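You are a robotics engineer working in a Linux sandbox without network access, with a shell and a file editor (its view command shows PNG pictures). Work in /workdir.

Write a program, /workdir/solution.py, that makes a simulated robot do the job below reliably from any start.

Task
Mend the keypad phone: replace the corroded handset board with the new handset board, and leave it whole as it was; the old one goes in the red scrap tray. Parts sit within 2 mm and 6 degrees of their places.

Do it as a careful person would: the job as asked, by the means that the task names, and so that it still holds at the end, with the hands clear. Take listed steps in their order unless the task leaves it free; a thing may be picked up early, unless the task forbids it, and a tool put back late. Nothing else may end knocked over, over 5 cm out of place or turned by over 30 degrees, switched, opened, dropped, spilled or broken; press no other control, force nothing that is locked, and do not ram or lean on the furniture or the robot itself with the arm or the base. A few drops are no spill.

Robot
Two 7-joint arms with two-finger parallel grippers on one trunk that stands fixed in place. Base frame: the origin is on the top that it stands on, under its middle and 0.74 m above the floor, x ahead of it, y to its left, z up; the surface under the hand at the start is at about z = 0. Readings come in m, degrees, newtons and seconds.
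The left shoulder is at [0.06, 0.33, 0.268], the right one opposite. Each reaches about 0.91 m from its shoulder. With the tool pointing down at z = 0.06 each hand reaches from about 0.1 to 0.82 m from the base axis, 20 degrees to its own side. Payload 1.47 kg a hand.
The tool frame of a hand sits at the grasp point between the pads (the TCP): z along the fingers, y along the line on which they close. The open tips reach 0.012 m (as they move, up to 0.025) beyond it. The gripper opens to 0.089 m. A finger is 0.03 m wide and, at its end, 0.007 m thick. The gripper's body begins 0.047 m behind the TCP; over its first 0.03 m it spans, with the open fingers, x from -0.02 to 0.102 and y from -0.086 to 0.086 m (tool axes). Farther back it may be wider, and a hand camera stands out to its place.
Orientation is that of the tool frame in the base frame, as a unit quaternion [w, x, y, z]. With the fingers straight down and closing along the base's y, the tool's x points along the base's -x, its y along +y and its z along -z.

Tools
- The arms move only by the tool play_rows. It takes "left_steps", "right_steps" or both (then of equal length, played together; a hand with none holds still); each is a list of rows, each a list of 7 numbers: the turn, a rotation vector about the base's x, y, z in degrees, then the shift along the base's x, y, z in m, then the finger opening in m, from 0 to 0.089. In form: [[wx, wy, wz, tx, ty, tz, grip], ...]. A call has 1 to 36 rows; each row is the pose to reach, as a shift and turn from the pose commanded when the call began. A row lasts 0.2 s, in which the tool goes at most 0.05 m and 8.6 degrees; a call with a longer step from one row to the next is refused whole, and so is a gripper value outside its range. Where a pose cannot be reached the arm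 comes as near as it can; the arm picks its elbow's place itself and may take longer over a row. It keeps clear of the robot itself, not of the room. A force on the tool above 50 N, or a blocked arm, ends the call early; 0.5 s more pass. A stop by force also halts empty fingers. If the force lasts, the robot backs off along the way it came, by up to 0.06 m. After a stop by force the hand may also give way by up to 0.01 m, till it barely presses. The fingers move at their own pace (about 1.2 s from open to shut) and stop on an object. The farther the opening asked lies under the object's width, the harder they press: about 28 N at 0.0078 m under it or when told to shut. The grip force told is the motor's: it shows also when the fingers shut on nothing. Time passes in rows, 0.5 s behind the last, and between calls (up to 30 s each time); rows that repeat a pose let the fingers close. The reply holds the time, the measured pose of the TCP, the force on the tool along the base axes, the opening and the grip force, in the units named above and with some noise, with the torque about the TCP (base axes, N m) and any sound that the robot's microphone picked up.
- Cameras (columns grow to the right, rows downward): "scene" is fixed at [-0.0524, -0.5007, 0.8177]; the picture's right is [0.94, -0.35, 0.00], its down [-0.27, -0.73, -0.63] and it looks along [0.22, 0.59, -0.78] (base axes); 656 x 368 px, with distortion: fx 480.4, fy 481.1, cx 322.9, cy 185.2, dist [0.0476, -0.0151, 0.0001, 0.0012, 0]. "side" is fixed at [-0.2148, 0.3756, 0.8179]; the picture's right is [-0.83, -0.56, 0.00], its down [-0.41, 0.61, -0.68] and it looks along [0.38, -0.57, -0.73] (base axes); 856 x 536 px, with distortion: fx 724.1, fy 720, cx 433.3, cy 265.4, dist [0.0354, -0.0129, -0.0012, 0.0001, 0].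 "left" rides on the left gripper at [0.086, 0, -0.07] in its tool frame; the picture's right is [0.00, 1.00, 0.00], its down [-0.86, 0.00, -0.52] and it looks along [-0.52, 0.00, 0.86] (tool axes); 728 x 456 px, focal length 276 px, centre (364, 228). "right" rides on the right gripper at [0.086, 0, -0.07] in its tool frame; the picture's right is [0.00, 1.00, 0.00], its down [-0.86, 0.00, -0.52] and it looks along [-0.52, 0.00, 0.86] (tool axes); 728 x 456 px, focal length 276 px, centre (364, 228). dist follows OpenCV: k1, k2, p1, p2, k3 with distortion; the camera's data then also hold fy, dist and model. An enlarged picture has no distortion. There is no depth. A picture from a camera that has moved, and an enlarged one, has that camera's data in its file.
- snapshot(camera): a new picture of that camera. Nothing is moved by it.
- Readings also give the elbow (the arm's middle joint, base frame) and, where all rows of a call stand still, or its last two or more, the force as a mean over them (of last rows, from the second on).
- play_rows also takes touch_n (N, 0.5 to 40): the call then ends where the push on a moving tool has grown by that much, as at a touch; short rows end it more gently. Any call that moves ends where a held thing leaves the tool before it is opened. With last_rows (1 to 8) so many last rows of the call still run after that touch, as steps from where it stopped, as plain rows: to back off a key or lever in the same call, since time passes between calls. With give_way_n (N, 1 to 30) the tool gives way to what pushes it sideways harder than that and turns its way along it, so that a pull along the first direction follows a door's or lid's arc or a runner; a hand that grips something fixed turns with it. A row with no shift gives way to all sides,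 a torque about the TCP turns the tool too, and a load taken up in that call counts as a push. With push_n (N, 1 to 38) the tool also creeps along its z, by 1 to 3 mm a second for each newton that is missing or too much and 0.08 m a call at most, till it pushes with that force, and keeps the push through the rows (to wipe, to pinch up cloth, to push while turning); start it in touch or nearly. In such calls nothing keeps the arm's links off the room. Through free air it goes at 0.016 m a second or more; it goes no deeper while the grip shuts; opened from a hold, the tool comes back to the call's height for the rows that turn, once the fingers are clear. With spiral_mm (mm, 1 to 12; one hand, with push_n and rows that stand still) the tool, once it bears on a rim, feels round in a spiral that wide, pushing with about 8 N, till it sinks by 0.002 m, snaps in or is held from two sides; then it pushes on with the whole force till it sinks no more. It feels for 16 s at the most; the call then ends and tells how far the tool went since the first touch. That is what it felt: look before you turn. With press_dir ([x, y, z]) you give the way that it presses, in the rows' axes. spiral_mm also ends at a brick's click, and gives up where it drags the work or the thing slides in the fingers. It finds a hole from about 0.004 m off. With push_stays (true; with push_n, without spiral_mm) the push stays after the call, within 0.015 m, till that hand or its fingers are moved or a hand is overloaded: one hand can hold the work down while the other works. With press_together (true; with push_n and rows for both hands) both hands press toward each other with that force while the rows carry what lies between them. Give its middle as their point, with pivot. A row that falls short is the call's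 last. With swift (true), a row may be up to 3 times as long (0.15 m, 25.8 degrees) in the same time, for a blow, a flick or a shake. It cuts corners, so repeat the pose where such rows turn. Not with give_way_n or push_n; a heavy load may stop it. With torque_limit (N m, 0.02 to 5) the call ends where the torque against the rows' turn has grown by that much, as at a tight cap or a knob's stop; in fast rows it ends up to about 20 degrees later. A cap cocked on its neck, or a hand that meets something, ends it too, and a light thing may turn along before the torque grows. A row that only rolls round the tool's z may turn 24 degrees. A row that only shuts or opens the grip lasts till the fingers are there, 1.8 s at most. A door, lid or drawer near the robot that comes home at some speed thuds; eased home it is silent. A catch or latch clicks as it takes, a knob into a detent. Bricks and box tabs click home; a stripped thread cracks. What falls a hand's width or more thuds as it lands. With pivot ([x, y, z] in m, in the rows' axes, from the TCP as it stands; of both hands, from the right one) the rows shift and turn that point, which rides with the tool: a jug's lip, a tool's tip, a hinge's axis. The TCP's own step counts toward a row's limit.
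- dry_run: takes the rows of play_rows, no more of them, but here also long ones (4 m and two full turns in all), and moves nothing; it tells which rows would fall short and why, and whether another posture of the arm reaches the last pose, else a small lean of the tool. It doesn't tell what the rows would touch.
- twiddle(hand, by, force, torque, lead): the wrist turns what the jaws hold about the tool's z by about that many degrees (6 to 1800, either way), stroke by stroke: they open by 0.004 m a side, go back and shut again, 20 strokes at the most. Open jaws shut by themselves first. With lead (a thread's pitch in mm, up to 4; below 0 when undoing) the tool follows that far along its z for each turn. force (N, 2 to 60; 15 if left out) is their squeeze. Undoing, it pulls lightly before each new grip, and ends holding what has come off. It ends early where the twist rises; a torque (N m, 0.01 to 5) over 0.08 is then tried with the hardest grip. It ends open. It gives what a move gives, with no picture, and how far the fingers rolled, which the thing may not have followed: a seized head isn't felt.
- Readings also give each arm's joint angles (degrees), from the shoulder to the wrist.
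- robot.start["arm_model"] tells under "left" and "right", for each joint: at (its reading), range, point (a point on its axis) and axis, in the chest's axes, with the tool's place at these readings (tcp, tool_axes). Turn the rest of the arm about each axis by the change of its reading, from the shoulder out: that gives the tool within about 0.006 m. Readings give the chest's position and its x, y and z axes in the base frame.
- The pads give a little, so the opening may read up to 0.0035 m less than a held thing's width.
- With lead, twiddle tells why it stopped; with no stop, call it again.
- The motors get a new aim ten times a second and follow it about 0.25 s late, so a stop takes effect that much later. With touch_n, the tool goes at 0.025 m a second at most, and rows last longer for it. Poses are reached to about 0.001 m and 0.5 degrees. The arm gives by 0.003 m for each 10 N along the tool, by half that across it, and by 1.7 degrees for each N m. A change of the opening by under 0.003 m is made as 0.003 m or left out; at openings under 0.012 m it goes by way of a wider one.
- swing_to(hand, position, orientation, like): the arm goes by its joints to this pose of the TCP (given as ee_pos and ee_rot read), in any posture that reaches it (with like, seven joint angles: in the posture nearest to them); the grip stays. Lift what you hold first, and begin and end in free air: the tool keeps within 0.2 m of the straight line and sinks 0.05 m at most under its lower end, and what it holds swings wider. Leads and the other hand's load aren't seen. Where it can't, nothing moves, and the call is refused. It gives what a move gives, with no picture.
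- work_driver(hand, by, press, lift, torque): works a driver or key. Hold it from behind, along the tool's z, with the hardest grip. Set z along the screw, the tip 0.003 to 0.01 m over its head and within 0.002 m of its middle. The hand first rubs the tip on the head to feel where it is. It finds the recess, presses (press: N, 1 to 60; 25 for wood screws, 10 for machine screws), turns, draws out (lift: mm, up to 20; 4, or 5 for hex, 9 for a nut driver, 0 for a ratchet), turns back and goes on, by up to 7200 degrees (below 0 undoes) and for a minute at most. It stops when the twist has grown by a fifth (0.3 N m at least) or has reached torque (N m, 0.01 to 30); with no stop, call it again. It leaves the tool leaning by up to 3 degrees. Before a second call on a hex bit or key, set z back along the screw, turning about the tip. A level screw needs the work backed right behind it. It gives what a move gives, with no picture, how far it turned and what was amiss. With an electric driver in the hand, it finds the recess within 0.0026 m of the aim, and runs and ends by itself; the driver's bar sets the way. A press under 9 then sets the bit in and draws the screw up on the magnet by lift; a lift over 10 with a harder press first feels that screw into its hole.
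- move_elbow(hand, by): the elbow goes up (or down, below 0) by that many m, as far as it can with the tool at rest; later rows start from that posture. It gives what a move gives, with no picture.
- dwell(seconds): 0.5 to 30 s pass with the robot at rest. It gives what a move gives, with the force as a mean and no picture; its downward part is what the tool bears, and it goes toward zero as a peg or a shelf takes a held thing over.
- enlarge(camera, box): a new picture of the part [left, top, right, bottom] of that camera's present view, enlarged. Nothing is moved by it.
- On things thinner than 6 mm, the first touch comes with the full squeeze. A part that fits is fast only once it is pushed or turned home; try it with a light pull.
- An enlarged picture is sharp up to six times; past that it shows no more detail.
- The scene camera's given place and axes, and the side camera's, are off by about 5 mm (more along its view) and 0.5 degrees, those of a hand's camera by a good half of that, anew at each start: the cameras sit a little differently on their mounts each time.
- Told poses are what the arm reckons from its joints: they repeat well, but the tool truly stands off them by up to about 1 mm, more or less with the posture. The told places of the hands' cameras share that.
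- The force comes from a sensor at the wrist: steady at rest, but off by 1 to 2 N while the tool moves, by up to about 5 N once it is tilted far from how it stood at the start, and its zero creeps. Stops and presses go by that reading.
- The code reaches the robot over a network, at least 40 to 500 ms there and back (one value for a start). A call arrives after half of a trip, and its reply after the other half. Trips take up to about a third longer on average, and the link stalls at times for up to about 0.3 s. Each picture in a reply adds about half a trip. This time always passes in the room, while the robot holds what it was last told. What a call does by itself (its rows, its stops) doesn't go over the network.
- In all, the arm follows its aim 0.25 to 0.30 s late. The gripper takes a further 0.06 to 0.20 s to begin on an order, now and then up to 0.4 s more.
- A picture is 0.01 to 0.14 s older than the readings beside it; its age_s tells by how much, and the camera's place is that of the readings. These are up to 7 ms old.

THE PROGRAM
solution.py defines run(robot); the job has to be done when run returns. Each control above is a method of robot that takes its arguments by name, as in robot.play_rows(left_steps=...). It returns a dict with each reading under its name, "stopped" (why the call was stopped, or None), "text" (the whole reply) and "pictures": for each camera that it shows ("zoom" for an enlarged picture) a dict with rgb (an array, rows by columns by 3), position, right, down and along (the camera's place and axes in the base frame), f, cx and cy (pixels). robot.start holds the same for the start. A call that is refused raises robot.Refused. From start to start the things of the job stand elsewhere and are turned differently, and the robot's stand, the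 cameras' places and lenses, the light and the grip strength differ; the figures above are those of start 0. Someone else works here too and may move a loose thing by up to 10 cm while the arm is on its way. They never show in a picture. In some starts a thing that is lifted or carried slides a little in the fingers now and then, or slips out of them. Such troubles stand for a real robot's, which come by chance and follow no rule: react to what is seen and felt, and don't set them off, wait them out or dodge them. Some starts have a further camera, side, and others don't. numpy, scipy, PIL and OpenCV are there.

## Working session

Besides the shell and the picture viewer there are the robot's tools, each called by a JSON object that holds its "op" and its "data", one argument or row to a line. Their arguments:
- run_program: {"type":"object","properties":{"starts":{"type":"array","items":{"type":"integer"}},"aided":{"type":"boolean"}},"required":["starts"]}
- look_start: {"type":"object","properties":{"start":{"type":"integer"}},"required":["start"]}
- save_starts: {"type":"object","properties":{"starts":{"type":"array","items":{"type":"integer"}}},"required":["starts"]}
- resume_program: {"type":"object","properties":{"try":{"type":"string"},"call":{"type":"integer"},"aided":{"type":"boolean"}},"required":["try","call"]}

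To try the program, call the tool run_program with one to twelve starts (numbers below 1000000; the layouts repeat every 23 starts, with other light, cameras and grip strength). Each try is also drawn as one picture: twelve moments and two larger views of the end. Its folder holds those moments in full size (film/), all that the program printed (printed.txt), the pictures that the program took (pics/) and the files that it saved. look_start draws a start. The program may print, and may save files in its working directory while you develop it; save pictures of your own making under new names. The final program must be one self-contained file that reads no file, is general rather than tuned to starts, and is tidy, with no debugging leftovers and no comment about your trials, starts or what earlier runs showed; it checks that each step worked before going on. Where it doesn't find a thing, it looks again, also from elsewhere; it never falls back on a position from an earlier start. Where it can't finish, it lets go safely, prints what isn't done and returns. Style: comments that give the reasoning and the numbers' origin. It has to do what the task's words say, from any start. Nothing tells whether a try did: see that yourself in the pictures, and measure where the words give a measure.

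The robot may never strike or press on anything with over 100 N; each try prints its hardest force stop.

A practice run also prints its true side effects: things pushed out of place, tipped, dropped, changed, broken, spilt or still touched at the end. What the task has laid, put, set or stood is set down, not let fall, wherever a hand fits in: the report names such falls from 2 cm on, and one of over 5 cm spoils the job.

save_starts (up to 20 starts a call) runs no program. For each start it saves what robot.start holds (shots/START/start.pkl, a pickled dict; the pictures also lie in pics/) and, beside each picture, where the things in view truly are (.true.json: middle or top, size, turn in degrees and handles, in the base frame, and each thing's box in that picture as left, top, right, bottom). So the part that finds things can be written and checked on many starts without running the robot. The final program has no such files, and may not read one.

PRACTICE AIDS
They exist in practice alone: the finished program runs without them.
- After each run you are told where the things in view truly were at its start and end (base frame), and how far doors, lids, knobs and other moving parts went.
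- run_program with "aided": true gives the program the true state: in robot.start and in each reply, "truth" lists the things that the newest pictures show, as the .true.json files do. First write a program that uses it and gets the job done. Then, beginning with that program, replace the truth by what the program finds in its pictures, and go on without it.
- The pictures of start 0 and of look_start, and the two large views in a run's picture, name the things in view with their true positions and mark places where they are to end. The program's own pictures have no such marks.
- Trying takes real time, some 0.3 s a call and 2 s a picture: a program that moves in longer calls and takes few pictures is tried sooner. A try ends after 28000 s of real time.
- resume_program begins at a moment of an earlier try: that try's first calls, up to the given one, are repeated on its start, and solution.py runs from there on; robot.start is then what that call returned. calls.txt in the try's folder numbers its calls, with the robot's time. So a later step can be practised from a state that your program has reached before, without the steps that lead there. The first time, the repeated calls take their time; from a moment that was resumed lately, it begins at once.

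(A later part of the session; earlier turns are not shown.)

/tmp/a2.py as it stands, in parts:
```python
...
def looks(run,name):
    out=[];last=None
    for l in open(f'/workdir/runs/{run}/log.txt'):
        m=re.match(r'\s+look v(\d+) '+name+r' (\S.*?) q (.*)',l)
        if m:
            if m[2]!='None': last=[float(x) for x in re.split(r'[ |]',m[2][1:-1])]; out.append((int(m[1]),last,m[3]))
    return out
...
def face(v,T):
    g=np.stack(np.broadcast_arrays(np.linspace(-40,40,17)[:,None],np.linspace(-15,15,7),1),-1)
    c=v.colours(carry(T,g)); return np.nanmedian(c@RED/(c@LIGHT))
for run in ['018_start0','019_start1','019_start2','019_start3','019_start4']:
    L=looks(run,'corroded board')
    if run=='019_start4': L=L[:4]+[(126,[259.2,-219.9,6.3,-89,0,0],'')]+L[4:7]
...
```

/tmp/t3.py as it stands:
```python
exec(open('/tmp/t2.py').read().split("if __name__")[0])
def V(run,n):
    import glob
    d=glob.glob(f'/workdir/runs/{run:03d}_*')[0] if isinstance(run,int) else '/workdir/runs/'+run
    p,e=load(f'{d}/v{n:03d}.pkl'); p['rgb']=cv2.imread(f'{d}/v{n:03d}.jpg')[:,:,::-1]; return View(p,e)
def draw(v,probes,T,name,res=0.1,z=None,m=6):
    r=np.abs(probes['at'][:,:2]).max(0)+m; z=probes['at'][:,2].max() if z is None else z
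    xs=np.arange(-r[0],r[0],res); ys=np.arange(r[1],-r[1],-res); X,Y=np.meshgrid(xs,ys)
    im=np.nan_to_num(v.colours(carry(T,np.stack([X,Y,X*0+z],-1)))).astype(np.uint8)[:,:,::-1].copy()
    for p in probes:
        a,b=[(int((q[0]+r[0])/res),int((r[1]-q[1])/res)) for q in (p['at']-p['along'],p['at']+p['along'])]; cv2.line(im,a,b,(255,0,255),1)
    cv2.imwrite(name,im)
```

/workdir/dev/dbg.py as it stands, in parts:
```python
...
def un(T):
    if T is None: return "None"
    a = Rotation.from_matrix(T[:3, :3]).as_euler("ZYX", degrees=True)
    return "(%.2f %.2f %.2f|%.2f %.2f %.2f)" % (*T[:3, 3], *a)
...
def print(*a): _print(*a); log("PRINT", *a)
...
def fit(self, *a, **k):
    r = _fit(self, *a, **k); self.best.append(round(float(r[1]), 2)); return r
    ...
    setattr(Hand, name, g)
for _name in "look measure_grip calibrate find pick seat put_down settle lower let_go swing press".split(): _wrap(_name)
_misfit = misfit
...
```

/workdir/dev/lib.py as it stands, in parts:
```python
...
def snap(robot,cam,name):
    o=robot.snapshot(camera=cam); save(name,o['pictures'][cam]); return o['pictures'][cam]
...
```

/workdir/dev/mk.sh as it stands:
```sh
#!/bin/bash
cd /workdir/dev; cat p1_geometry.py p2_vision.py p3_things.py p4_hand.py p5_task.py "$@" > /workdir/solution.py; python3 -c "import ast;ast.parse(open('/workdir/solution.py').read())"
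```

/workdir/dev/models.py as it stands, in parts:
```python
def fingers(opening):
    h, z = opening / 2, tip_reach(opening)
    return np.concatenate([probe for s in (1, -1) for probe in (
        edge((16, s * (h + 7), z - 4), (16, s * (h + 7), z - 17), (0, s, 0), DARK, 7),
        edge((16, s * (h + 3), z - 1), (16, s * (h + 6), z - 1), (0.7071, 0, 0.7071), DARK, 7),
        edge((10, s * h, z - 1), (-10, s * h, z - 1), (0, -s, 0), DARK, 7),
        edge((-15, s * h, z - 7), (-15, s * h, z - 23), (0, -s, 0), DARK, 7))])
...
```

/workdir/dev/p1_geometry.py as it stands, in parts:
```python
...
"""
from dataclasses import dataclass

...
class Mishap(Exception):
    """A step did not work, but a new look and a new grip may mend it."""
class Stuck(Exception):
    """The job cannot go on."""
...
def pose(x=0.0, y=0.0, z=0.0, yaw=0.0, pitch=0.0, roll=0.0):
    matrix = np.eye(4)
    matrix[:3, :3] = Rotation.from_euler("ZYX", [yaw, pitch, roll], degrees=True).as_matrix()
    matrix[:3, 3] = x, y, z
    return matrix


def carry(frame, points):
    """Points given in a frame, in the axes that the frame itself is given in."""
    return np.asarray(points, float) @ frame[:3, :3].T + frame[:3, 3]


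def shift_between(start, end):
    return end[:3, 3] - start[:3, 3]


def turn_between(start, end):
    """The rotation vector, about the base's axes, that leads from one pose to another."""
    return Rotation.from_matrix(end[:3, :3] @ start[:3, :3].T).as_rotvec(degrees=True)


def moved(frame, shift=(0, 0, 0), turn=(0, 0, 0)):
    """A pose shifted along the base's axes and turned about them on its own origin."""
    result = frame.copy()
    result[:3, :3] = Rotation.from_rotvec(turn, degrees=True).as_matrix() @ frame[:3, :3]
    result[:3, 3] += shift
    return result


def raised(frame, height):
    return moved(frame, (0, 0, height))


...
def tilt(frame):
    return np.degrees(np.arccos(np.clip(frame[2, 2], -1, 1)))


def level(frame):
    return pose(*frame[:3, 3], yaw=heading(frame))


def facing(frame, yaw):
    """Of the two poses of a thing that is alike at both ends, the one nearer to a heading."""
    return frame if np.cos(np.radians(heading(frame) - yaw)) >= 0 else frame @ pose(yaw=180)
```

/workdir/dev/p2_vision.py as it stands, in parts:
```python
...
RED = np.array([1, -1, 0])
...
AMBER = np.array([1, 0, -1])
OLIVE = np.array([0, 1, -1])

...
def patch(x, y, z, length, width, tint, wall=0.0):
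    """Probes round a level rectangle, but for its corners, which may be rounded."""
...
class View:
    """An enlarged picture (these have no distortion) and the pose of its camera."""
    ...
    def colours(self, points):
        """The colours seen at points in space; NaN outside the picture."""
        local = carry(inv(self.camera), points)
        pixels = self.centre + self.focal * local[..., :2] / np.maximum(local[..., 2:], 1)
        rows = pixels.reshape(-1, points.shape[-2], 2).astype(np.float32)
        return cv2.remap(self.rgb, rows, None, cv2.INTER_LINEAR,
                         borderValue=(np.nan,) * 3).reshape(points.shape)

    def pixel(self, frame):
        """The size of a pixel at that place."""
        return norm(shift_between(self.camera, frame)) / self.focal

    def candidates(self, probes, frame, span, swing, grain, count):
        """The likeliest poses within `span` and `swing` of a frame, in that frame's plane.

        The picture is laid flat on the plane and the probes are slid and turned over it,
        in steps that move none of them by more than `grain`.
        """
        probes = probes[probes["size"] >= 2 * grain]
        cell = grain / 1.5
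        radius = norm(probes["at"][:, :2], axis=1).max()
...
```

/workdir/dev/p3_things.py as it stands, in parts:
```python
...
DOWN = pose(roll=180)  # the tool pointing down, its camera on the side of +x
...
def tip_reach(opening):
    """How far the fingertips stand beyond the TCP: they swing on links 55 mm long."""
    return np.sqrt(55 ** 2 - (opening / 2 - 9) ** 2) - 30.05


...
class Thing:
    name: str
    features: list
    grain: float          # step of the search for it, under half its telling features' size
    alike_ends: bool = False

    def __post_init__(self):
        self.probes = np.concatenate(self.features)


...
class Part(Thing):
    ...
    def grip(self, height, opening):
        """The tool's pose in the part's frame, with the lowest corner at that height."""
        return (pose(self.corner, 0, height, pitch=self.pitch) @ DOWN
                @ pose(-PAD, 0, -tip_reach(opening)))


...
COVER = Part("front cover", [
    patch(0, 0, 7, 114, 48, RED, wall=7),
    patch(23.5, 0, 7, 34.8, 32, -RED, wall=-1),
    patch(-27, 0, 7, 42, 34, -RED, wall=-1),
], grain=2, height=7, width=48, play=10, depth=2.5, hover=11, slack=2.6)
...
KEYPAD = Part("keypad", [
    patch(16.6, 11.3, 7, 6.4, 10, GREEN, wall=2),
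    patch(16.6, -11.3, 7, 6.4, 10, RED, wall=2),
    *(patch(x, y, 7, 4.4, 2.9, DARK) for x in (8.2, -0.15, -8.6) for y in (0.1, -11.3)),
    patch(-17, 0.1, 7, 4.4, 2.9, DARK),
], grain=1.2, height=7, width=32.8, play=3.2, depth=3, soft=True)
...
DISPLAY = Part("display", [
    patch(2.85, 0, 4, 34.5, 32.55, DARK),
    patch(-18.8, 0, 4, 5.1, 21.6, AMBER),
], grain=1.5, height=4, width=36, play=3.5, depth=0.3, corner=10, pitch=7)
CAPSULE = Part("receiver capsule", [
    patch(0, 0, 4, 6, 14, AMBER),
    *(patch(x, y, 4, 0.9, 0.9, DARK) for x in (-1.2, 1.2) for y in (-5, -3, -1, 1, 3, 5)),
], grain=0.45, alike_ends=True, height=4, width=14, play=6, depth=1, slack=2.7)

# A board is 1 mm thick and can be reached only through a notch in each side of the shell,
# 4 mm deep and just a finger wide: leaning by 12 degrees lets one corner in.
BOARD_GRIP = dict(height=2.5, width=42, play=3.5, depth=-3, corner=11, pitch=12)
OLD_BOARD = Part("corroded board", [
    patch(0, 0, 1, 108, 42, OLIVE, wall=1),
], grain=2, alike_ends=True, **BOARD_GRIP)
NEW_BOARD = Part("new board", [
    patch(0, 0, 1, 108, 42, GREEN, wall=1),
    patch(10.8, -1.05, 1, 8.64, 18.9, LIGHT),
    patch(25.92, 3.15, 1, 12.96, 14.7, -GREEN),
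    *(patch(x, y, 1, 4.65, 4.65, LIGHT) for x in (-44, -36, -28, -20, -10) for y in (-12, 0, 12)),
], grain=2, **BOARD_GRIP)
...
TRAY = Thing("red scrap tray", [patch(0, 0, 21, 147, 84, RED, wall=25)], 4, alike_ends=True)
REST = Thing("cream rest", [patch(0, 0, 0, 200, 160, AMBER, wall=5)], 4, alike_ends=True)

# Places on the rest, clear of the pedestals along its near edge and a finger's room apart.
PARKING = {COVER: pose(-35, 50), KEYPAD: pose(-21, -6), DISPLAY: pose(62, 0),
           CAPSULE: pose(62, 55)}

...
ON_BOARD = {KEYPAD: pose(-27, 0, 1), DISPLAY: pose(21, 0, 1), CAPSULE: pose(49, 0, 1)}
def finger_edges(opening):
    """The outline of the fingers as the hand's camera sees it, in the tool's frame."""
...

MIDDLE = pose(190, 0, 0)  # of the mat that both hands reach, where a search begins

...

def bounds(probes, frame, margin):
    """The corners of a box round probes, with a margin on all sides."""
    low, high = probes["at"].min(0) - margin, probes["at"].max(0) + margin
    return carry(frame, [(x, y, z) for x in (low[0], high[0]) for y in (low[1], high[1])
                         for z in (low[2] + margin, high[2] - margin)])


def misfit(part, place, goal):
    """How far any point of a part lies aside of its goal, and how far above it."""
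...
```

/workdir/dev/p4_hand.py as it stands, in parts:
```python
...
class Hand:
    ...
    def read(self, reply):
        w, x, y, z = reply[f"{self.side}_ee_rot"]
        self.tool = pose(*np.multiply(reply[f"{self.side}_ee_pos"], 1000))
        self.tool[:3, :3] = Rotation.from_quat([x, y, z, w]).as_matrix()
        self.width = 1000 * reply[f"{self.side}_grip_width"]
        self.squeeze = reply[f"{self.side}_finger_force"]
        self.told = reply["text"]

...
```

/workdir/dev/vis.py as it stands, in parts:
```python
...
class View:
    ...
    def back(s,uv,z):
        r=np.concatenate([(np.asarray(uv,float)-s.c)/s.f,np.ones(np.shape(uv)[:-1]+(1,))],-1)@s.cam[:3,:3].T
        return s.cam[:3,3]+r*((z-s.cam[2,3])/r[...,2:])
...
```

```bash
cd /workdir; cat > /tmp/a3.py <<'E'
exec(open('/tmp/t3.py').read())
for run,n,p in(('019_start4',126,[259.27,-219.52,6.33,-88.97,0,0.3]),('019_start3',116,[189.52,0.28,26.06,0.02,0,0]),('019_start3',122,[258.86,-141.91,43.75,-62.96,0,0])):
    v=V(run,n);T=pose(*p);P=OLD_BOARD.probes
    print(run,n,'px',v.pixel(T))
    for pr in P[::2]:
        at=carry(T,pr['at']+np.linspace(-1,1,7)[:,None]*pr['along']); o=T[:3,:3]@pr['out']
        c=[v.colours((at+k*o)[None])[0].mean(0) for k in(-1,-0.35,0.35,1)]
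        print('  ',pr['at'][:2].round(),*[x.round().astype(int) for x in c],'olive %.0f %.0f'%((c[1]-c[2])@OLIVE,(c[0]-c[3])@OLIVE))
E
python3 /tmp/a3.py
```

```text
019_start4 126 px 0.24725642316781146
   [ 54. -15.] [51 51 32] [48 52 31] [40 27 14] [51 18 14] olive 8 16
   [54. -6.] [140 131 123] [62 55 46] [40 26 16] [60 24 19] olive -1 4
   [54.  2.] [144 134 124] [64 53 45] [45 23 13] [64 23 20] olive -1 7
   [54. 10.] [51 56 36] [49 52 32] [43 26 15] [60 22 17] olive 9 15
   [-54. -15.] [66 55 44] [66 41 32] [83 40 35] [91 38 34] olive 4 8
   [-54.  -6.] [73 48 31] [85 46 34] [100  43  36] [106  40  37] olive 6 13
   [-54.   2.] [81 46 30] [93 45 33] [106  44  36] [113  42  37] olive 5 11
   [-54.  10.] [68 53 34] [85 49 36] [103  45  37] [111  42  36] olive 5 14
   [45. 21.] [57 43 27] [63 41 26] [86 33 28] [96 32 28] olive 9 11
   [25. 21.] [59 52 30] [62 50 32] [82 35 28] [94 33 28] olive 11 18
   [ 5. 21.] [63 45 29] [68 43 29] [85 37 31] [98 36 33] olive 8 13
   [-15.  21.] [77 61 38] [85 56 36] [96 42 31] [110  39  34] olive 9 17
   [-35.  21.] [72 55 33] [78 53 34] [94 42 33] [108  39  34] olive 9 17
   [ 45. -21.] [50 48 31] [55 46 30] [86 33 28] [95 33 28] olive 11 13
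   [ 25. -21.] [69 55 35] [73 51 34] [90 37 30] [102  37  32] olive 10 16
   [  5. -21.] [55 50 33] [64 47 32] [95 46 40] [105  44  40] olive 10 14
   [-15. -21.] [64 54 34] [71 50 34] [95 47 40] [105  45  41] olive 9 16
   [-35. -21.] [47 50 31] [56 46 31] [79 42 36] [89 39 37] olive 9 17
019_start3 116 px 0.19497228989985266
   [ 54. -15.] [71 75 44] [69 75 44] [65 73 46] [50 52 44] olive 3 23
   [54. -6.] [98 95 76] [65 60 51] [45 44 33] [50 50 46] olive -2 15
   [54.  2.] [101  86  66] [64 59 49] [43 40 30] [50 49 44] olive -0 16
   [54. 10.] [59 67 39] [59 68 40] [60 65 40] [46 46 39] olive 3 21
   [-54. -15.] [155 150 140] [91 87 81] [43 39 36] [42 40 37] olive 3 7
   [-54.  -6.] [82 70 50] [49 43 30] [42 40 33] [44 42 40] olive 7 17
   [-54.   2.] [92 69 52] [54 40 29] [43 37 31] [42 40 38] olive 5 16
   [-54.  10.] [72 76 54] [42 44 30] [39 40 33] [41 40 38] olive 7 19
   [45. 21.] [57 43 25] [56 43 27] [39 36 33] [42 41 40] olive 12 16
   [25. 21.] [51 46 25] [51 46 29] [30 29 24] [31 30 29] olive 14 19
   [ 5. 21.] [35 25 15] [35 27 19] [13 11  8] [15 15 13] olive 5 8
   [-15.  21.] [82 65 42] [76 60 44] [38 35 32] [37 37 37] olive 13 24
   [-35.  21.] [98 78 47] [92 79 55] [42 38 32] [39 39 38] olive 19 30
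   [ 45. -21.] [67 62 39] [62 66 44] [29 28 23] [28 27 24] olive 17 20
   [ 25. -21.] [77 64 40] [76 65 42] [45 43 40] [46 45 44] olive 20 24
   [  5. -21.] [20 18  9] [19 19 11] [11 10  8] [28 26 22] olive 5 5
   [-15. -21.] [55 49 29] [51 45 31] [37 34 30] [35 35 35] olive 10 19
   [-35. -21.] [79 89 55] [78 87 58] [47 47 41] [43 42 42] olive 22 34
019_start3 122 px 0.21099892270089107
   [ 54. -15.] [68 76 44] [68 75 44] [63 50 28] [92 38 29] olive 9 23
   [54. -6.] [144 134 123] [100  96  78] [64 50 29] [96 37 29] olive -3 3
   [54.  2.] [142 131 120] [101  92  74] [64 46 28] [97 34 25] olive 1 2
   [54. 10.] [61 71 41] [65 71 42] [68 51 30] [102  35  27] olive 7 22
   [-54. -15.] [117 112 103] [109 105  98] [69 66 62] [50 47 46] olive 3 8
   [-54.  -6.] [71 58 37] [66 56 40] [52 46 38] [45 43 41] olive 7 18
   [-54.   2.] [71 51 33] [66 50 35] [50 39 30] [38 32 29] olive 6 15
   [-54.  10.] [56 57 36] [52 54 36] [34 36 24] [23 24 18] olive 6 15
   [45. 21.] [74 57 34] [78 57 37] [67 21 15] [69 20 16] olive 15 19
   [25. 21.] [65 61 35] [70 59 38] [81 34 29] [84 33 30] olive 15 23
   [ 5. 21.] [48 36 25] [49 40 31] [45 40 34] [40 34 30] olive 3 7
   [-15.  21.] [58 50 35] [48 38 26] [44 40 33] [45 41 36] olive 4 10
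   [-35.  21.] [63 50 29] [65 49 31] [58 22 15] [63 19 15] olive 10 17
   [ 45. -21.] [71 70 42] [71 72 46] [78 44 38] [80 43 41] olive 20 27
   [ 25. -21.] [83 69 41] [85 67 45] [83 48 43] [82 43 41] olive 17 26
   [  5. -21.] [26 24 13] [32 30 21] [39 35 30] [36 32 27] olive 3 6
   [-15. -21.] [49 43 29] [44 35 23] [42 33 26] [39 34 27] olive 4 8
   [-35. -21.] [58 64 40] [65 59 37] [88 37 29] [99 31 27] olive 13 20
```

```bash
cd /workdir; cat > /tmp/a4.py <<'E'
exec(open('/tmp/a2.py').read().split("FEN=")[0])
for run in ['019_start1','019_start2','019_start3','019_start4']:
    L=looks(run,'corroded board')
    if run=='019_start4': L=L[:4]+[(126,[259.2,-219.9,6.3,-89,0,0],'')]
    if run=='019_start3': L+=[(122,[258.5,-142,42,-63,0,0],'')]
    for n,p,q in L:
        v=V(run,n); T=pose(*p)
        s=''
        for t in((0,1,-1),(-0.5,2,-1.5),(-0.3,2,-1.3)):
            a,qa=v.fit(patch(0,0,1,108,42,np.array(t),wall=1),T@pose(1,-1,0.5),2); s+=' %s %.2f'%(un(a)[:4],qa)
        print(run,n,s)
E
python3 /tmp/a4.py | tail -21
```

```text
019_start1 107  [189.64  -0.03  26.09   0.01] 0.69 [189.7   -0.03  26.11   0.  ] 0.81 [189.81  -0.03  26.02   0.01] 0.97
019_start1 115  [189.53  -0.28  26.11   0.02] 0.58 [189.58  -0.3   26.09   0.  ] 0.69 [189.68  -0.31  26.09   0.04] 0.92
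019_start1 119  [190.01  -0.26  43.03  -0.01] 0.78 [189.86  -0.26  43.    -0.02] 0.69 [189.77  -0.28  42.95  -0.02] 0.72
019_start1 121  [ 269.07 -161.52   42.31 -109.4 ] 0.83 [ 269.08 -161.54   42.27 -109.41] 0.81 [ 269.12 -161.56   42.32 -109.43] 0.78
019_start1 127  [ 267.61 -160.96    6.16 -109.32] 0.67 [ 267.56 -161.11    6.2  -109.35] 1.00 [ 267.62 -160.93    6.11 -109.34] 0.94
019_start2 113  [190.13  -0.01  26.23  -0.06] 0.78 [190.12  -0.02  26.26  -0.06] 0.83 [190.19  -0.03  26.24  -0.02] 0.83
019_start2 118  [190.03   0.27  26.32  -0.09] 0.75 [190.03   0.27  26.33  -0.11] 0.72 [190.08   0.26  26.32  -0.07] 0.81
019_start2 122  [190.32   0.21  43.15  -0.16] 0.78 [190.14   0.19  43.15  -0.17] 0.64 [190.03   0.2   43.14  -0.15] 0.75
019_start2 124  [ 273.67 -202.92   42.34 -111.05] 0.78 [ 273.68 -202.91   42.28 -111.06] 0.75 [ 273.69 -202.89   42.35 -111.07] 0.67
019_start2 130  [ 275.28 -203.06    6.32 -111.7 ] 0.58 [ 275.23 -203.26    6.34 -111.71] 1.00 [ 275.32 -203.02    6.26 -111.71] 0.97
019_start3 110  [189.76   0.34  26.     0.04] 0.78 [189.78   0.34  26.02   0.04] 0.81 [189.76   0.32  26.01   0.07] 0.89
019_start3 116  [189.52   0.28  26.06   0.02] 0.56 [189.66   0.29  25.98  -0.01] 0.67 [189.72   0.28  25.96   0.03] 0.89
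019_start3 120  [189.84   0.42  41.78   0.06] 0.72 [189.97   0.45  41.81   0.03] 0.72 [189.68   0.43  41.79   0.04] 0.75
019_start3 128  [ 258.93 -142.46    6.33  -63.  ] 0.64 [ 259.07 -142.68    6.3   -63.01] 1.00 [ 258.96 -142.45    6.17  -63.  ] 0.97
019_start3 122  [ 258.86 -141.91   43.75  -62.96] 0.58 [ 258.85 -141.95   43.74  -62.97] 0.72 [ 258.84 -141.96   43.76  -62.97] 0.83
019_start4 107  [189.36  -0.15  26.47  -0.33] 0.69 [189.52  -0.21  26.49  -0.36] 0.81 [189.45  -0.21  26.36  -0.32] 0.94
019_start4 114  [189.05   0.01  26.22  -0.33] 0.64 [189.13   0.01  26.14  -0.33] 0.72 [189.21   0.02  26.14  -0.32] 0.92
019_start4 118  [189.84  -0.71  42.64   0.15] 0.61 [189.76  -0.72  42.66   0.14] 0.64 [189.42  -0.75  42.56   0.17] 0.67
019_start4 120  [ 258.81 -218.82   42.66  -88.99] 0.83 [ 258.83 -218.82   42.66  -88.99] 0.78 [ 258.77 -218.81   42.72  -88.98] 0.69
019_start4 126  [ 259.27 -219.52    6.33  -88.97] 0.56 [ 259.34 -219.74    6.43  -89.  ] 1.00 [ 259.33 -219.51    6.27  -88.98] 0.92
```

```bash
cd /workdir/dev; mkdir -p old019; cp p*.py dbg.py old019/; cat x2.py | head -40
python3 - <<'E'
import re
def sub(f,a,b,n=1):
    s=open(f).read(); assert s.count(a)>=1,(f,a); open(f,'w').write(s.replace(a,b) if n==0 else s.replace(a,b,n))
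sub('p2_vision.py','OLIVE = np.array([0, 1, -1])','OLIVE = np.array([-0.3, 2, -1.3])')
sub('p2_vision.py','''    def candidates(self''','''    def face(self, frame):
        """The usual colour within 15 mm of a frame's origin, in its plane."""
        ticks = np.linspace(-15, 15, 11)
        points = np.stack(np.broadcast_arrays(ticks[:, None], ticks, 0), -1)
        return np.median(np.nan_to_num(self.colours(carry(frame, points))), axis=(0, 1))

    def candidates(self''')
sub('p3_things.py','''    alike_ends: bool = False
''','''    alike_ends: bool = False
    face: object = None   # a tint of its face, where another thing has the same outline
''')
sub('p3_things.py','''# A board is 1 mm thick and can be reached only through a notch in each side of the shell,
# 4 mm deep and just a finger wide: leaning by 12 degrees lets one corner in.
BOARD_GRIP = dict(height=2.5, width=42, play=3.5, depth=-3, corner=11, pitch=12)''','''# A board is 1 mm thick and can be reached only through a notch in each side of the shell,
# 3.8 mm deep and just a finger wide: leaning by 12 degrees lets one corner in.
BOARD_GRIP = dict(height=2.5, width=42, play=3.5, depth=-2.3, corner=11, pitch=12)''')
sub('p3_things.py','], grain=2, alike_ends=True, **BOARD_GRIP)','], grain=2, alike_ends=True, face=RED, **BOARD_GRIP)')
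sub('p3_things.py','''REST = Thing''','''TRAY_END = Thing("tray's end", [TRAY.probes[TRAY.probes["at"][:, 0] > 15]], 4)  # past the fingers
REST = Thing''')
sub('p3_things.py','''# Places on the rest, clear of the pedestals along its near edge and a finger's room apart.
PARKING = {COVER: pose(-35, 50), KEYPAD: pose(-21, -6), DISPLAY: pose(62, 0),
           CAPSULE: pose(62, 55)}''','''# Places on the rest, a finger's room apart and clear of its pedestals and of the left arm's foot.
PARKING = {COVER: pose(32, 53), KEYPAD: pose(-23, -6), DISPLAY: pose(64, -4), CAPSULE: pose(21, 0)}''')
E
cat > p4_hand.py <<'E'
# ---------------------------------------------------------------------------------- a hand

MOUNT = pose(86.2, 0, -70.3, pitch=-31.13) @ pose(yaw=90)  # the camera in the tool's frame
MIDDLE = pose(190, 0, 0)  # of the mat that both hands reach, where a search begins
TRAVEL = 66     # TCP height at which fingers and load clear the keys, the highest thing at 34
SURVEY = 190    # TCP height from which one picture covers most of the mat
OVERHEAD = 350  # TCP height that clears the leaflet (265 mm), also where a swing sags
ACROSS = [66, -20, 0, 145, 0, 55, 66]  # joint angles of either arm reaching across, elbow up
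FITS = 0.65     # share of a thing's probes that have to agree; look-alikes stay below it


def clear(tool):
    """A pose of the tool, raised if need be to the height for travelling."""
    return raised(tool, max(0, TRAVEL - tool[2, 3]))


class Hand:
    def __init__(self, robot, side, places):
        self.robot, self.side = robot, side
        self.places = places  # where each thing was last seen or let go; both hands share it
        self.outward = 1 if side == "left" else -1
        self.read(robot.start)
        self.opening = 89
        self.lens = robot.start["pictures"][side]
        self.mount, self.mount_error = MOUNT, np.eye(4)
        self.held = self.grip = None  # the part in the jaws and its pose in the tool's frame

    # ---- moving

    def read(self, reply):
        w, x, y, z = reply[f"{self.side}_ee_rot"]
        self.tool = pose(*np.multiply(reply[f"{self.side}_ee_pos"], 1000))
        self.tool[:3, :3] = Rotation.from_quat([x, y, z, w]).as_matrix()
        self.width = 1000 * reply[f"{self.side}_grip_width"]
        self.squeeze = reply[f"{self.side}_finger_force"]
        self.told = reply["text"]

    def play(self, poses, touch=None):
        """Pass through poses, a row each. Tells whether a touch ended it.

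        Rows count from the last reading, so an error in one call never adds to the next.
        """
        rows = [[*turn_between(self.tool, p), *shift_between(self.tool, p) / 1000,
                 self.opening / 1000] for p in poses]
        options = {"touch_n": touch} if touch else {}
        reply = self.robot.play_rows(**{f"{self.side}_steps": np.array(rows).tolist()}, **options)
        self.read(reply)
        if self.held and not self.holds(self.held):
            raise Mishap(f"the {self.held.name} slipped out of the fingers")
        if reply["stopped"] and not touch:
            raise Mishap(f"the {self.side} hand was stopped: {reply['stopped']}")
        return bool(reply["stopped"])

    def move(self, *targets, stride=30.0, touch=None):
        """Go through poses in straight lines, resting a row at each so as to cut no corner."""
        poses = [self.tool]
        for target in targets:
            start = poses[-1]
            shift, turn = shift_between(start, target), turn_between(start, target)
            count = int(max(norm(shift) / stride, norm(turn) / 7)) + 1
            poses += [moved(start, shift * k, turn * k) for k in np.arange(1, count + 1) / count]
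            poses.append(target)
        for first in range(1, len(poses), 36):
            if self.play(poses[first:first + 36], touch):
                return True
            if not touch and norm(shift_between(self.tool, poses[first:first + 36][-1])) > 8:
                raise Mishap(f"the {self.side} hand cannot reach there")
        return False

    def travel(self, target):
        """Go to a pose over the top of all things on the mat, and warily down among them."""
        if norm(shift_between(self.tool, target)[:2]) > 3 or target[2, 3] > TRAVEL - 1:
            self.move(clear(self.tool), clear(target), stride=15 if self.held else 35)
        if target[2, 3] < TRAVEL - 1 and self.move(target, stride=4, touch=5):
            raise Mishap(f"something is in the {self.side} hand's way")

    def settle(self, target):
        """Come to within 0.35 mm and 0.3 degrees of a pose.

        The arm ignores steps under a millimetre and ends each longer one about half a
        millimetre off, so it hops aside and comes back until its reading is right. It makes
        up for half of the error only, since the other half is chance.
        """
        for n in range(10):
            shift, turn = shift_between(self.tool, target), turn_between(self.tool, target)
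            if np.abs(shift[:2]).max() < 0.35 and abs(turn[2]) < 0.3 and abs(shift[2]) < 1:
                return
            aside = moved(target, (6 * np.cos(2.4 * n), 6 * np.sin(2.4 * n), 1.5), (0, 0, 2))
            self.move(aside, moved(self.tool, shift / 2, turn / 2))

    def lower(self, distance, force=1.5):
        """Go straight down till a touch; short rows keep the overshoot under a newton."""
        return self.move(raised(self.tool, -distance), stride=0.6, touch=force)

    def set_jaws(self, opening):
        self.opening = opening
        self.play([self.tool] * 3)

    def holds(self, part):
        return abs(self.width - part.width) < 3 and self.squeeze > 5

    def swing(self, target):
        x, y, z, w = Rotation.from_matrix(target[:3, :3]).as_quat().tolist()
        self.read(self.robot.swing_to(hand=self.side, position=(target[:3, 3] / 1000).tolist(),
                                      orientation=[w, x, y, z], like=ACROSS))

    def park(self):
        """Go up and out to the arm's own side, where the other arm has the whole mat."""
        self.move(raised(self.tool, max(0, OVERHEAD - self.tool[2, 3])), stride=40)
        self.swing(pose(330, 520 * self.outward, OVERHEAD, yaw=90 * self.outward) @ DOWN)

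    def enter(self):
        self.swing(pose(230, 0, OVERHEAD) @ DOWN)

    # ---- looking

    def view(self, points=None):
        """A picture enlarged round points in space, or else the camera's whole view."""
        size = np.array(self.lens["rgb"].shape[1::-1])
        middle, share = size / 2, 1
        if points is not None:
            local = carry(inv(self.tool @ self.mount @ self.mount_error), points)
            pixels = self.lens["f"] * local[:, :2] / np.maximum(local[:, 2:], 1)
            share = np.clip((np.ptp(pixels, axis=0) / size).max(), 1 / 6, 1)  # sharp to six times
            middle = (pixels.min(0) + pixels.max(0)) / 2 + (self.lens["cx"], self.lens["cy"])
        corner = np.clip(middle - share * size / 2, 0, (1 - share) * size)
        box = np.rint([*corner, *corner + share * size]).astype(int).tolist()
        view = View(self.robot.enlarge(camera=self.side, box=box)["pictures"]["zoom"],
                    self.mount_error)
        self.tool = view.told @ inv(self.mount)
        return view

    def vantages(self, near):
        """Poses for a wide look round a place, kept clear of the trunk and the leaflet."""
        for x, y in ((50, 0), (90, -110), (90, 110), (-20, 110), (-20, -110)):
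            yield pose(np.clip(near[0, 3] + x, 150, 280), np.clip(near[1, 3] + y, -300, 300),
                       SURVEY) @ DOWN

    def calibrate(self):
        """Find how the camera really sits on its mount, from where it sees the fingers."""
        self.opening = 50  # all of both fingers' outline shows
        for vantage in self.vantages(MIDDLE):
            self.travel(vantage)
            self.set_jaws(self.opening)
            probes, tool = finger_edges(self.width), self.tool
            view = self.view(bounds(probes, tool, 8))
            # The mount is off by up to about 6 mm, but by only 0.3 degrees.
            seen, quality = max((view.fit(probes, tool @ pose(z=z), 3.4, lean=0.3, swing=0.3)
                                 for z in (-4, 0, 4)), key=lambda fit: fit[1])
            if quality > 0.85:
                self.mount = inv(tool) @ view.told
                self.mount_error = inv(view.told) @ tool @ inv(seen) @ view.told
                return
        raise Stuck(f"the {self.side} camera does not show its fingers clearly")

    def look(self, thing, guess, span=6, swing=10):
        """The thing's pose, if it shows near a guess from where the hand is now."""
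        probes = thing.probes.copy()
        if thing is self.held and thing.soft:  # squeezed, it would seem to lie farther off
            probes["at"][:, 1] *= self.width / thing.width
        view = self.view(bounds(probes, guess, span + 3))
        starts = [guess, *view.candidates(probes, guess, span, swing, thing.grain, 3)]
        seen, quality = max((view.fit(probes, start, thing.grain) for start in starts),
                            key=lambda fit: fit[1])
        if thing.face is not None and view.face(seen) @ thing.face < 0:
            return None
        # The fingers hide a part of what they hold.
        return seen if quality >= FITS - 0.1 * (thing is self.held) else None

    def inspect(self, part, guess):
        """Go over a part and measure it from there."""
        self.opening = part.width + part.play
        for _ in range(2):
            self.travel(clear(level(guess) @ part.grip(part.height + 8, part.width)))
            seen = self.look(part, guess, span=10, swing=15)
            if seen is None or norm(shift_between(guess, seen)) < 5:
                break
            guess = seen
        return seen

    def sightings(self, thing):
        """Likely poses of a thing: its last place, then what shows in wide views round it."""
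        near = self.places.get(thing, MIDDLE)
        if thing in self.places and isinstance(thing, Part):
            yield near
        grain = max(thing.grain, 1.4)  # a pixel of the wide view is about 1.2 mm
        for vantage in self.vantages(near):
            self.travel(vantage)
            view = self.view()
            # Things lie on the mat or a rest (2 to 14 mm high) or on the phone (26 mm).
            starts = [start for height in (7, 22) for start in view.candidates(
                thing.probes, pose(*vantage[:2, 3], height), 220, 180, grain, 6)]
            fits = sorted((view.fit(thing.probes, start, grain) for start in starts),
                          key=lambda fit: -fit[1])
            for guess, quality in fits[:4]:
                if quality > 0.4:
                    self.travel(vantage)
                    seen = self.look(thing, guess)
                    if seen is not None:
                        # Either wrist turns well inward, and only a little outward.
                        yield facing(seen, -45 * self.outward) if thing.alike_ends else seen

    def find(self, thing):
        """A thing's pose as it is now. The hand ends over it, if it is a part."""
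        for guess in self.sightings(thing):
            seen = self.inspect(thing, guess) if isinstance(thing, Part) else level(guess)
            if seen is not None:
                self.places[thing] = seen
                return seen
        raise Stuck(f"the {thing.name} is nowhere to be seen")

    # ---- handling

    def measure_grip(self):
        """See where the held part sits in the fingers now; it may have slid."""
        seen = self.look(self.held, self.tool @ self.grip, span=10, swing=15)
        if seen is None:
            raise Mishap(f"the {self.held.name} does not show in the fingers")
        self.grip = inv(self.tool) @ seen

    def pick(self, part):
        """Take a part that has just been found, and lift it clear."""
        place = self.places[part] if tilt(self.places[part]) > 4 else level(self.places[part])
        self.opening = part.width + part.play
        self.travel(place @ part.grip(part.height + 3, self.opening))
        self.settle(place @ part.grip(part.height + 3, self.opening))
        # Down to the grip's depth and a little more, or till the fingertips stand on
        # something; they reach farther as they shut.
        target = place @ part.grip(part.depth, part.width)
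        self.lower(self.tool[2, 3] - target[2, 3] + 0.8)
        short = self.tool[2, 3] - target[2, 3]
        if short > 1.8:
            raise Mishap(f"the fingers stop {short:.1f} mm short of the {part.name}")
        if short < -0.5:
            self.move(raised(self.tool, -short))
        seen = self.look(part, place)
        if seen is None or misfit(part, seen, place)[0] > 2:
            raise Mishap(f"the {part.name} is no longer where it was seen")
        self.set_jaws(part.width - 8)  # the full grip
        if not self.holds(part):
            raise Mishap(f"the jaws shut to {self.width:.1f} mm, not on the {part.name}")
        self.held, self.grip = part, inv(self.tool) @ place
        if self.move(raised(self.tool, 6), stride=1, touch=20):
            raise Mishap(f"the {part.name} does not come free")
        self.move(clear(self.tool), stride=10)
        self.measure_grip()

    def bring_over(self, goal):
        self.travel(clear(goal @ inv(self.grip)))
        self.measure_grip()

    def touch_down(self, goal):
        """Lower the held part onto whatever surface lies at a place, by feel."""
        self.travel(raised(goal, 12) @ inv(self.grip))
        if not self.lower(20):
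            raise Mishap(f"there is nothing under the {self.held.name} to put it on")

    def seat(self, goal):
        """Line the held part up over its seat and lower it in."""
        part, over = self.held, raised(goal, self.held.hover)
        for _ in range(4):
            self.travel(over @ inv(self.grip))
            self.settle(over @ inv(self.grip))
            self.measure_grip()
            if misfit(part, self.tool @ self.grip, over)[0] > 0.7:
                continue
            self.lower(part.hover + 2)
            if misfit(part, self.tool @ self.grip, goal)[1] < part.slack:
                return
            self.move(raised(self.tool, part.hover), stride=2)
            self.measure_grip()
        raise Mishap(f"the {part.name} does not go into its seat")

    def release(self):
        """Open just enough to free the part, and rise."""
        opening = self.width + 4
        if self.held:
            self.places[self.held] = self.tool @ self.grip
            opening, self.held = self.held.width + self.held.play, None
        self.set_jaws(min(opening, 89))
        self.move(raised(self.tool, 8), clear(raised(self.tool, 8)), stride=4)

    def let_go(self):
        """After a mishap: set down what is still held, open and rise."""
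        if self.held and self.holds(self.held):
            with suppress(Mishap):
                self.lower(self.tool[2, 3] - 20)
        self.release()

    def press(self, spot, force):
        """Push with the fingertips on a spot. Tells whether something was heard to snap."""
        self.opening = 16  # the fingers' links stand upright, so the push does not spread them
        self.travel(raised(spot, 4) @ DOWN @ pose(z=-tip_reach(self.opening)))
        if not self.lower(7):
            raise Mishap("there is nothing there to press on")
        self.lower(force / 2, force)  # the arm gives by 0.3 mm a newton
        snapped = "heard" in self.told
        self.move(raised(self.tool, 10), stride=5)
        return snapped


E
python3 - <<'E'
s=open('/workdir/dev/p3_things.py').read()
a=s.index('MIDDLE = pose'); b=s.index('def bounds')
open('/workdir/dev/p3_things.py','w').write(s[:a]+s[b:])
s=open('/workdir/dev/p1_geometry.py').read()
open('/workdir/dev/p1_geometry.py','w').write(s.replace('from dataclasses','from contextlib import suppress\nfrom dataclasses'))
E
cat > p5_task.py <<'E'
# --------------------------------------------------------------------------------- the job
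# Each step first looks whether its aim is reached, and acts if not. It is repeated until the
# look says so: that checks each action, and mends what has slipped or been moved meanwhile.

class Repair:
    def __init__(self, robot):
        self.places, self.seats = {}, {}
        self.left, self.right = (Hand(robot, side, self.places) for side in ("left", "right"))
        self.hand = None  # the one at work

    def steps(self):
        """What is to be done, by which hand, and how."""
        return [
            *((f"take off the {part.name}", self.right, partial(self.lay_aside, part))
              for part in (COVER, KEYPAD, DISPLAY, CAPSULE)),
            ("scrap the corroded board", self.left, self.scrap),
            ("fit the new board", self.left, partial(self.fit, NEW_BOARD)),
            *((f"put back the {part.name}", self.right, partial(self.fit, part))
              for part in (CAPSULE, DISPLAY, KEYPAD)),
            ("click the front cover on", self.right, self.close),
        ]

    def change_to(self, hand):
        """Only one arm has room over the mat."""
        if hand is not self.hand:
            for idle in [self.hand] if self.hand else [self.left, self.right]:
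                idle.park()
            self.hand = hand
            hand.enter()
            hand.calibrate()

    def persist(self, step):
        for _ in range(8):
            try:
                if step():
                    return
            except Mishap as mishap:
                print(f"Trying again: {mishap}.")
                self.hand.let_go()
        raise Stuck("several tries did not do it")

    def find_seated(self, part, likely):
        """Find a part that is to come off, and note the first sight of it as its seat."""
        if part not in self.places and likely is not None:
            self.places[part] = likely
        return self.seats.setdefault(part, self.hand.find(part))

    def lay_aside(self, part):
        hand = self.hand
        if REST not in self.places:
            hand.find(REST)
        goal = self.places[REST] @ PARKING[part]
        self.find_seated(part, None if part is COVER else self.seats[COVER] @ ON_BOARD[part])
        if lies_at(part, self.places[part], goal, 10, 12):
            return True
        hand.pick(part)
        hand.bring_over(goal)
        hand.touch_down(goal)
        hand.release()
        return False

    def scrap(self):
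        hand = self.hand
        tray = hand.find(TRAY)
        self.seats[NEW_BOARD] = seat = self.find_seated(OLD_BOARD, self.seats[COVER])
        # A board lies in the tray when it is within the floor's margin and 6 mm under the rim.
        if lies_at(OLD_BOARD, self.places[OLD_BOARD], tray, 18, 15):
            return True
        hand.pick(OLD_BOARD)
        hand.bring_over(tray)
        tray = hand.look(TRAY_END, tray, span=12)
        if tray is not None:
            hand.touch_down(level(tray))
            tray = hand.look(TRAY_END, tray)
        if tray is None:
            # The search needs a free view, and a bare top would not give the board back.
            print("The tray has been moved; the board waits in the phone.")
            hand.bring_over(seat)
            hand.seat(seat)
        hand.release()
        return False

    def fit(self, part):
        hand, seat = self.hand, self.seats[part]
        if lies_at(part, hand.find(part), seat, 1, 0.9):
            return True
        hand.pick(part)
        hand.bring_over(seat)
        hand.seat(seat)
        hand.release()
        return False

    def close(self):
        """Lay the cover on, where it stands 1.3 mm high on its catches, and press it home."""
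        hand, seat = self.hand, self.seats[COVER]
        place = hand.find(COVER)
        if not lies_at(COVER, place, seat, 1.2, 2.4):
            return self.fit(COVER)
        for force in (24, 30, 36):
            # The fingers bear on the bar between the windows, ahead of the keys.
            snapped = hand.press(place @ pose(12, 0, COVER.height), force)
            place = hand.find(COVER)
            if lies_at(COVER, place, seat, 1, 0.9 if snapped else 0.5):
                return True
        hand.pick(COVER)
        hand.bring_over(seat)
        hand.seat(seat)
        hand.release()
        return False


def run(robot):
    repair = Repair(robot)
    steps = repair.steps()
    try:
        while steps:
            _, hand, step = steps[0]
            repair.change_to(hand)
            repair.persist(step)
            steps.pop(0)
    except (Stuck, Mishap, robot.Refused) as trouble:
        print(f"Stopped: {trouble}. Not done: {'; '.join(step[0] for step in steps)}.")
    if repair.hand:
        with suppress(Mishap, robot.Refused):
            repair.hand.let_go()
            repair.hand.park()
E
cat >> p3_things.py <<'E'
def lies_at(part, place, goal, aside, above):
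    return bool(np.all(np.less(misfit(part, place, goal), (aside, above))))


E
sed -i 's/^from dataclasses import dataclass/from dataclasses import dataclass\nfrom functools import partial/' p1_geometry.py
sed -i 's/"look measure_grip calibrate find pick seat put_down settle lower let_go swing press"/"look measure_grip calibrate find pick seat touch_down bring_over release settle lower let_go swing press"/' dbg.py
tail -22 p3_things.py; ./mk.sh dbg.py
```

```text
def run(robot):
    h=Hand(robot,'right') if 'right' in robot.start.get('pictures',{}) else None
    robot.start['pictures']={'right':robot.snapshot(camera='right')['pictures']['right']}
    o=robot.dwell(seconds=0.5); robot.start.update({k:v for k,v in o.items() if k!='pictures'})
    h=Hand(robot,'right'); h.mount=pose(85.76,-0.27,-70.27,89.99,0.04,-31.17); h.mount_error=pose(-0.51,0.66,-3.29,0.08,0.03,0.04)
    seat=pose(190.5,0.6,26.3)
    h.look(COVER,seat)
    for x,f in ((0,10),(0,20),(0,30),(40,25),(-40,25)):
        h.opening=38
        h.travel(seat@pose(x,0,11)@DOWN@pose(z=-tip_reach(38)))
        h.lower(5); h.lower(12,force=f); h.set_jaws(38)
        h.move(raised(h.tool,10)); h.opening=58; h.travel(clear(seat@COVER.grip(15,48))); h.look(COVER,seat)
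        edge((-15, s * half, tip - 7), (-15, s * half, tip - 23), (0, -s, 0), DARK, 7))])


def bounds(probes, frame, margin):
    """The corners of a box round probes, with a margin on all sides."""
    low, high = probes["at"].min(0) - margin, probes["at"].max(0) + margin
    return carry(frame, [(x, y, z) for x in (low[0], high[0]) for y in (low[1], high[1])
                         for z in (low[2] + margin, high[2] - margin)])


def misfit(part, place, goal):
    """How far any point of a part lies aside of its goal, and how far above it."""
    if part.alike_ends:
        place = facing(place, heading(goal))
    off = carry(place, part.probes["at"]) - carry(goal, part.probes["at"])
    return norm(off[:, :2], axis=1).max(), off[:, 2].max()


def lies_at(part, place, goal, aside, above):
    return bool(np.all(np.less(misfit(part, place, goal), (aside, above))))
```

```bash
cd /workdir/dev; python3 - <<'E'
s=open('p5_task.py').read()
s=s.replace('''        # A board lies in the tray when it is within the floor's margin and 6 mm under the rim.
        if lies_at(OLD_BOARD, self.places[OLD_BOARD], tray, 18, 15):''','''        # Outside the tray it would be over 60 mm aside, and on its rim 21 mm above.
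        if lies_at(OLD_BOARD, self.places[OLD_BOARD], tray, 40, 15):''')
open('p5_task.py','w').write(s)
E
./mk.sh dbg.py; python3 -m pyflakes ../solution.py 2>&1 | head
```

```text
python3.13: No module named pyflakes
```

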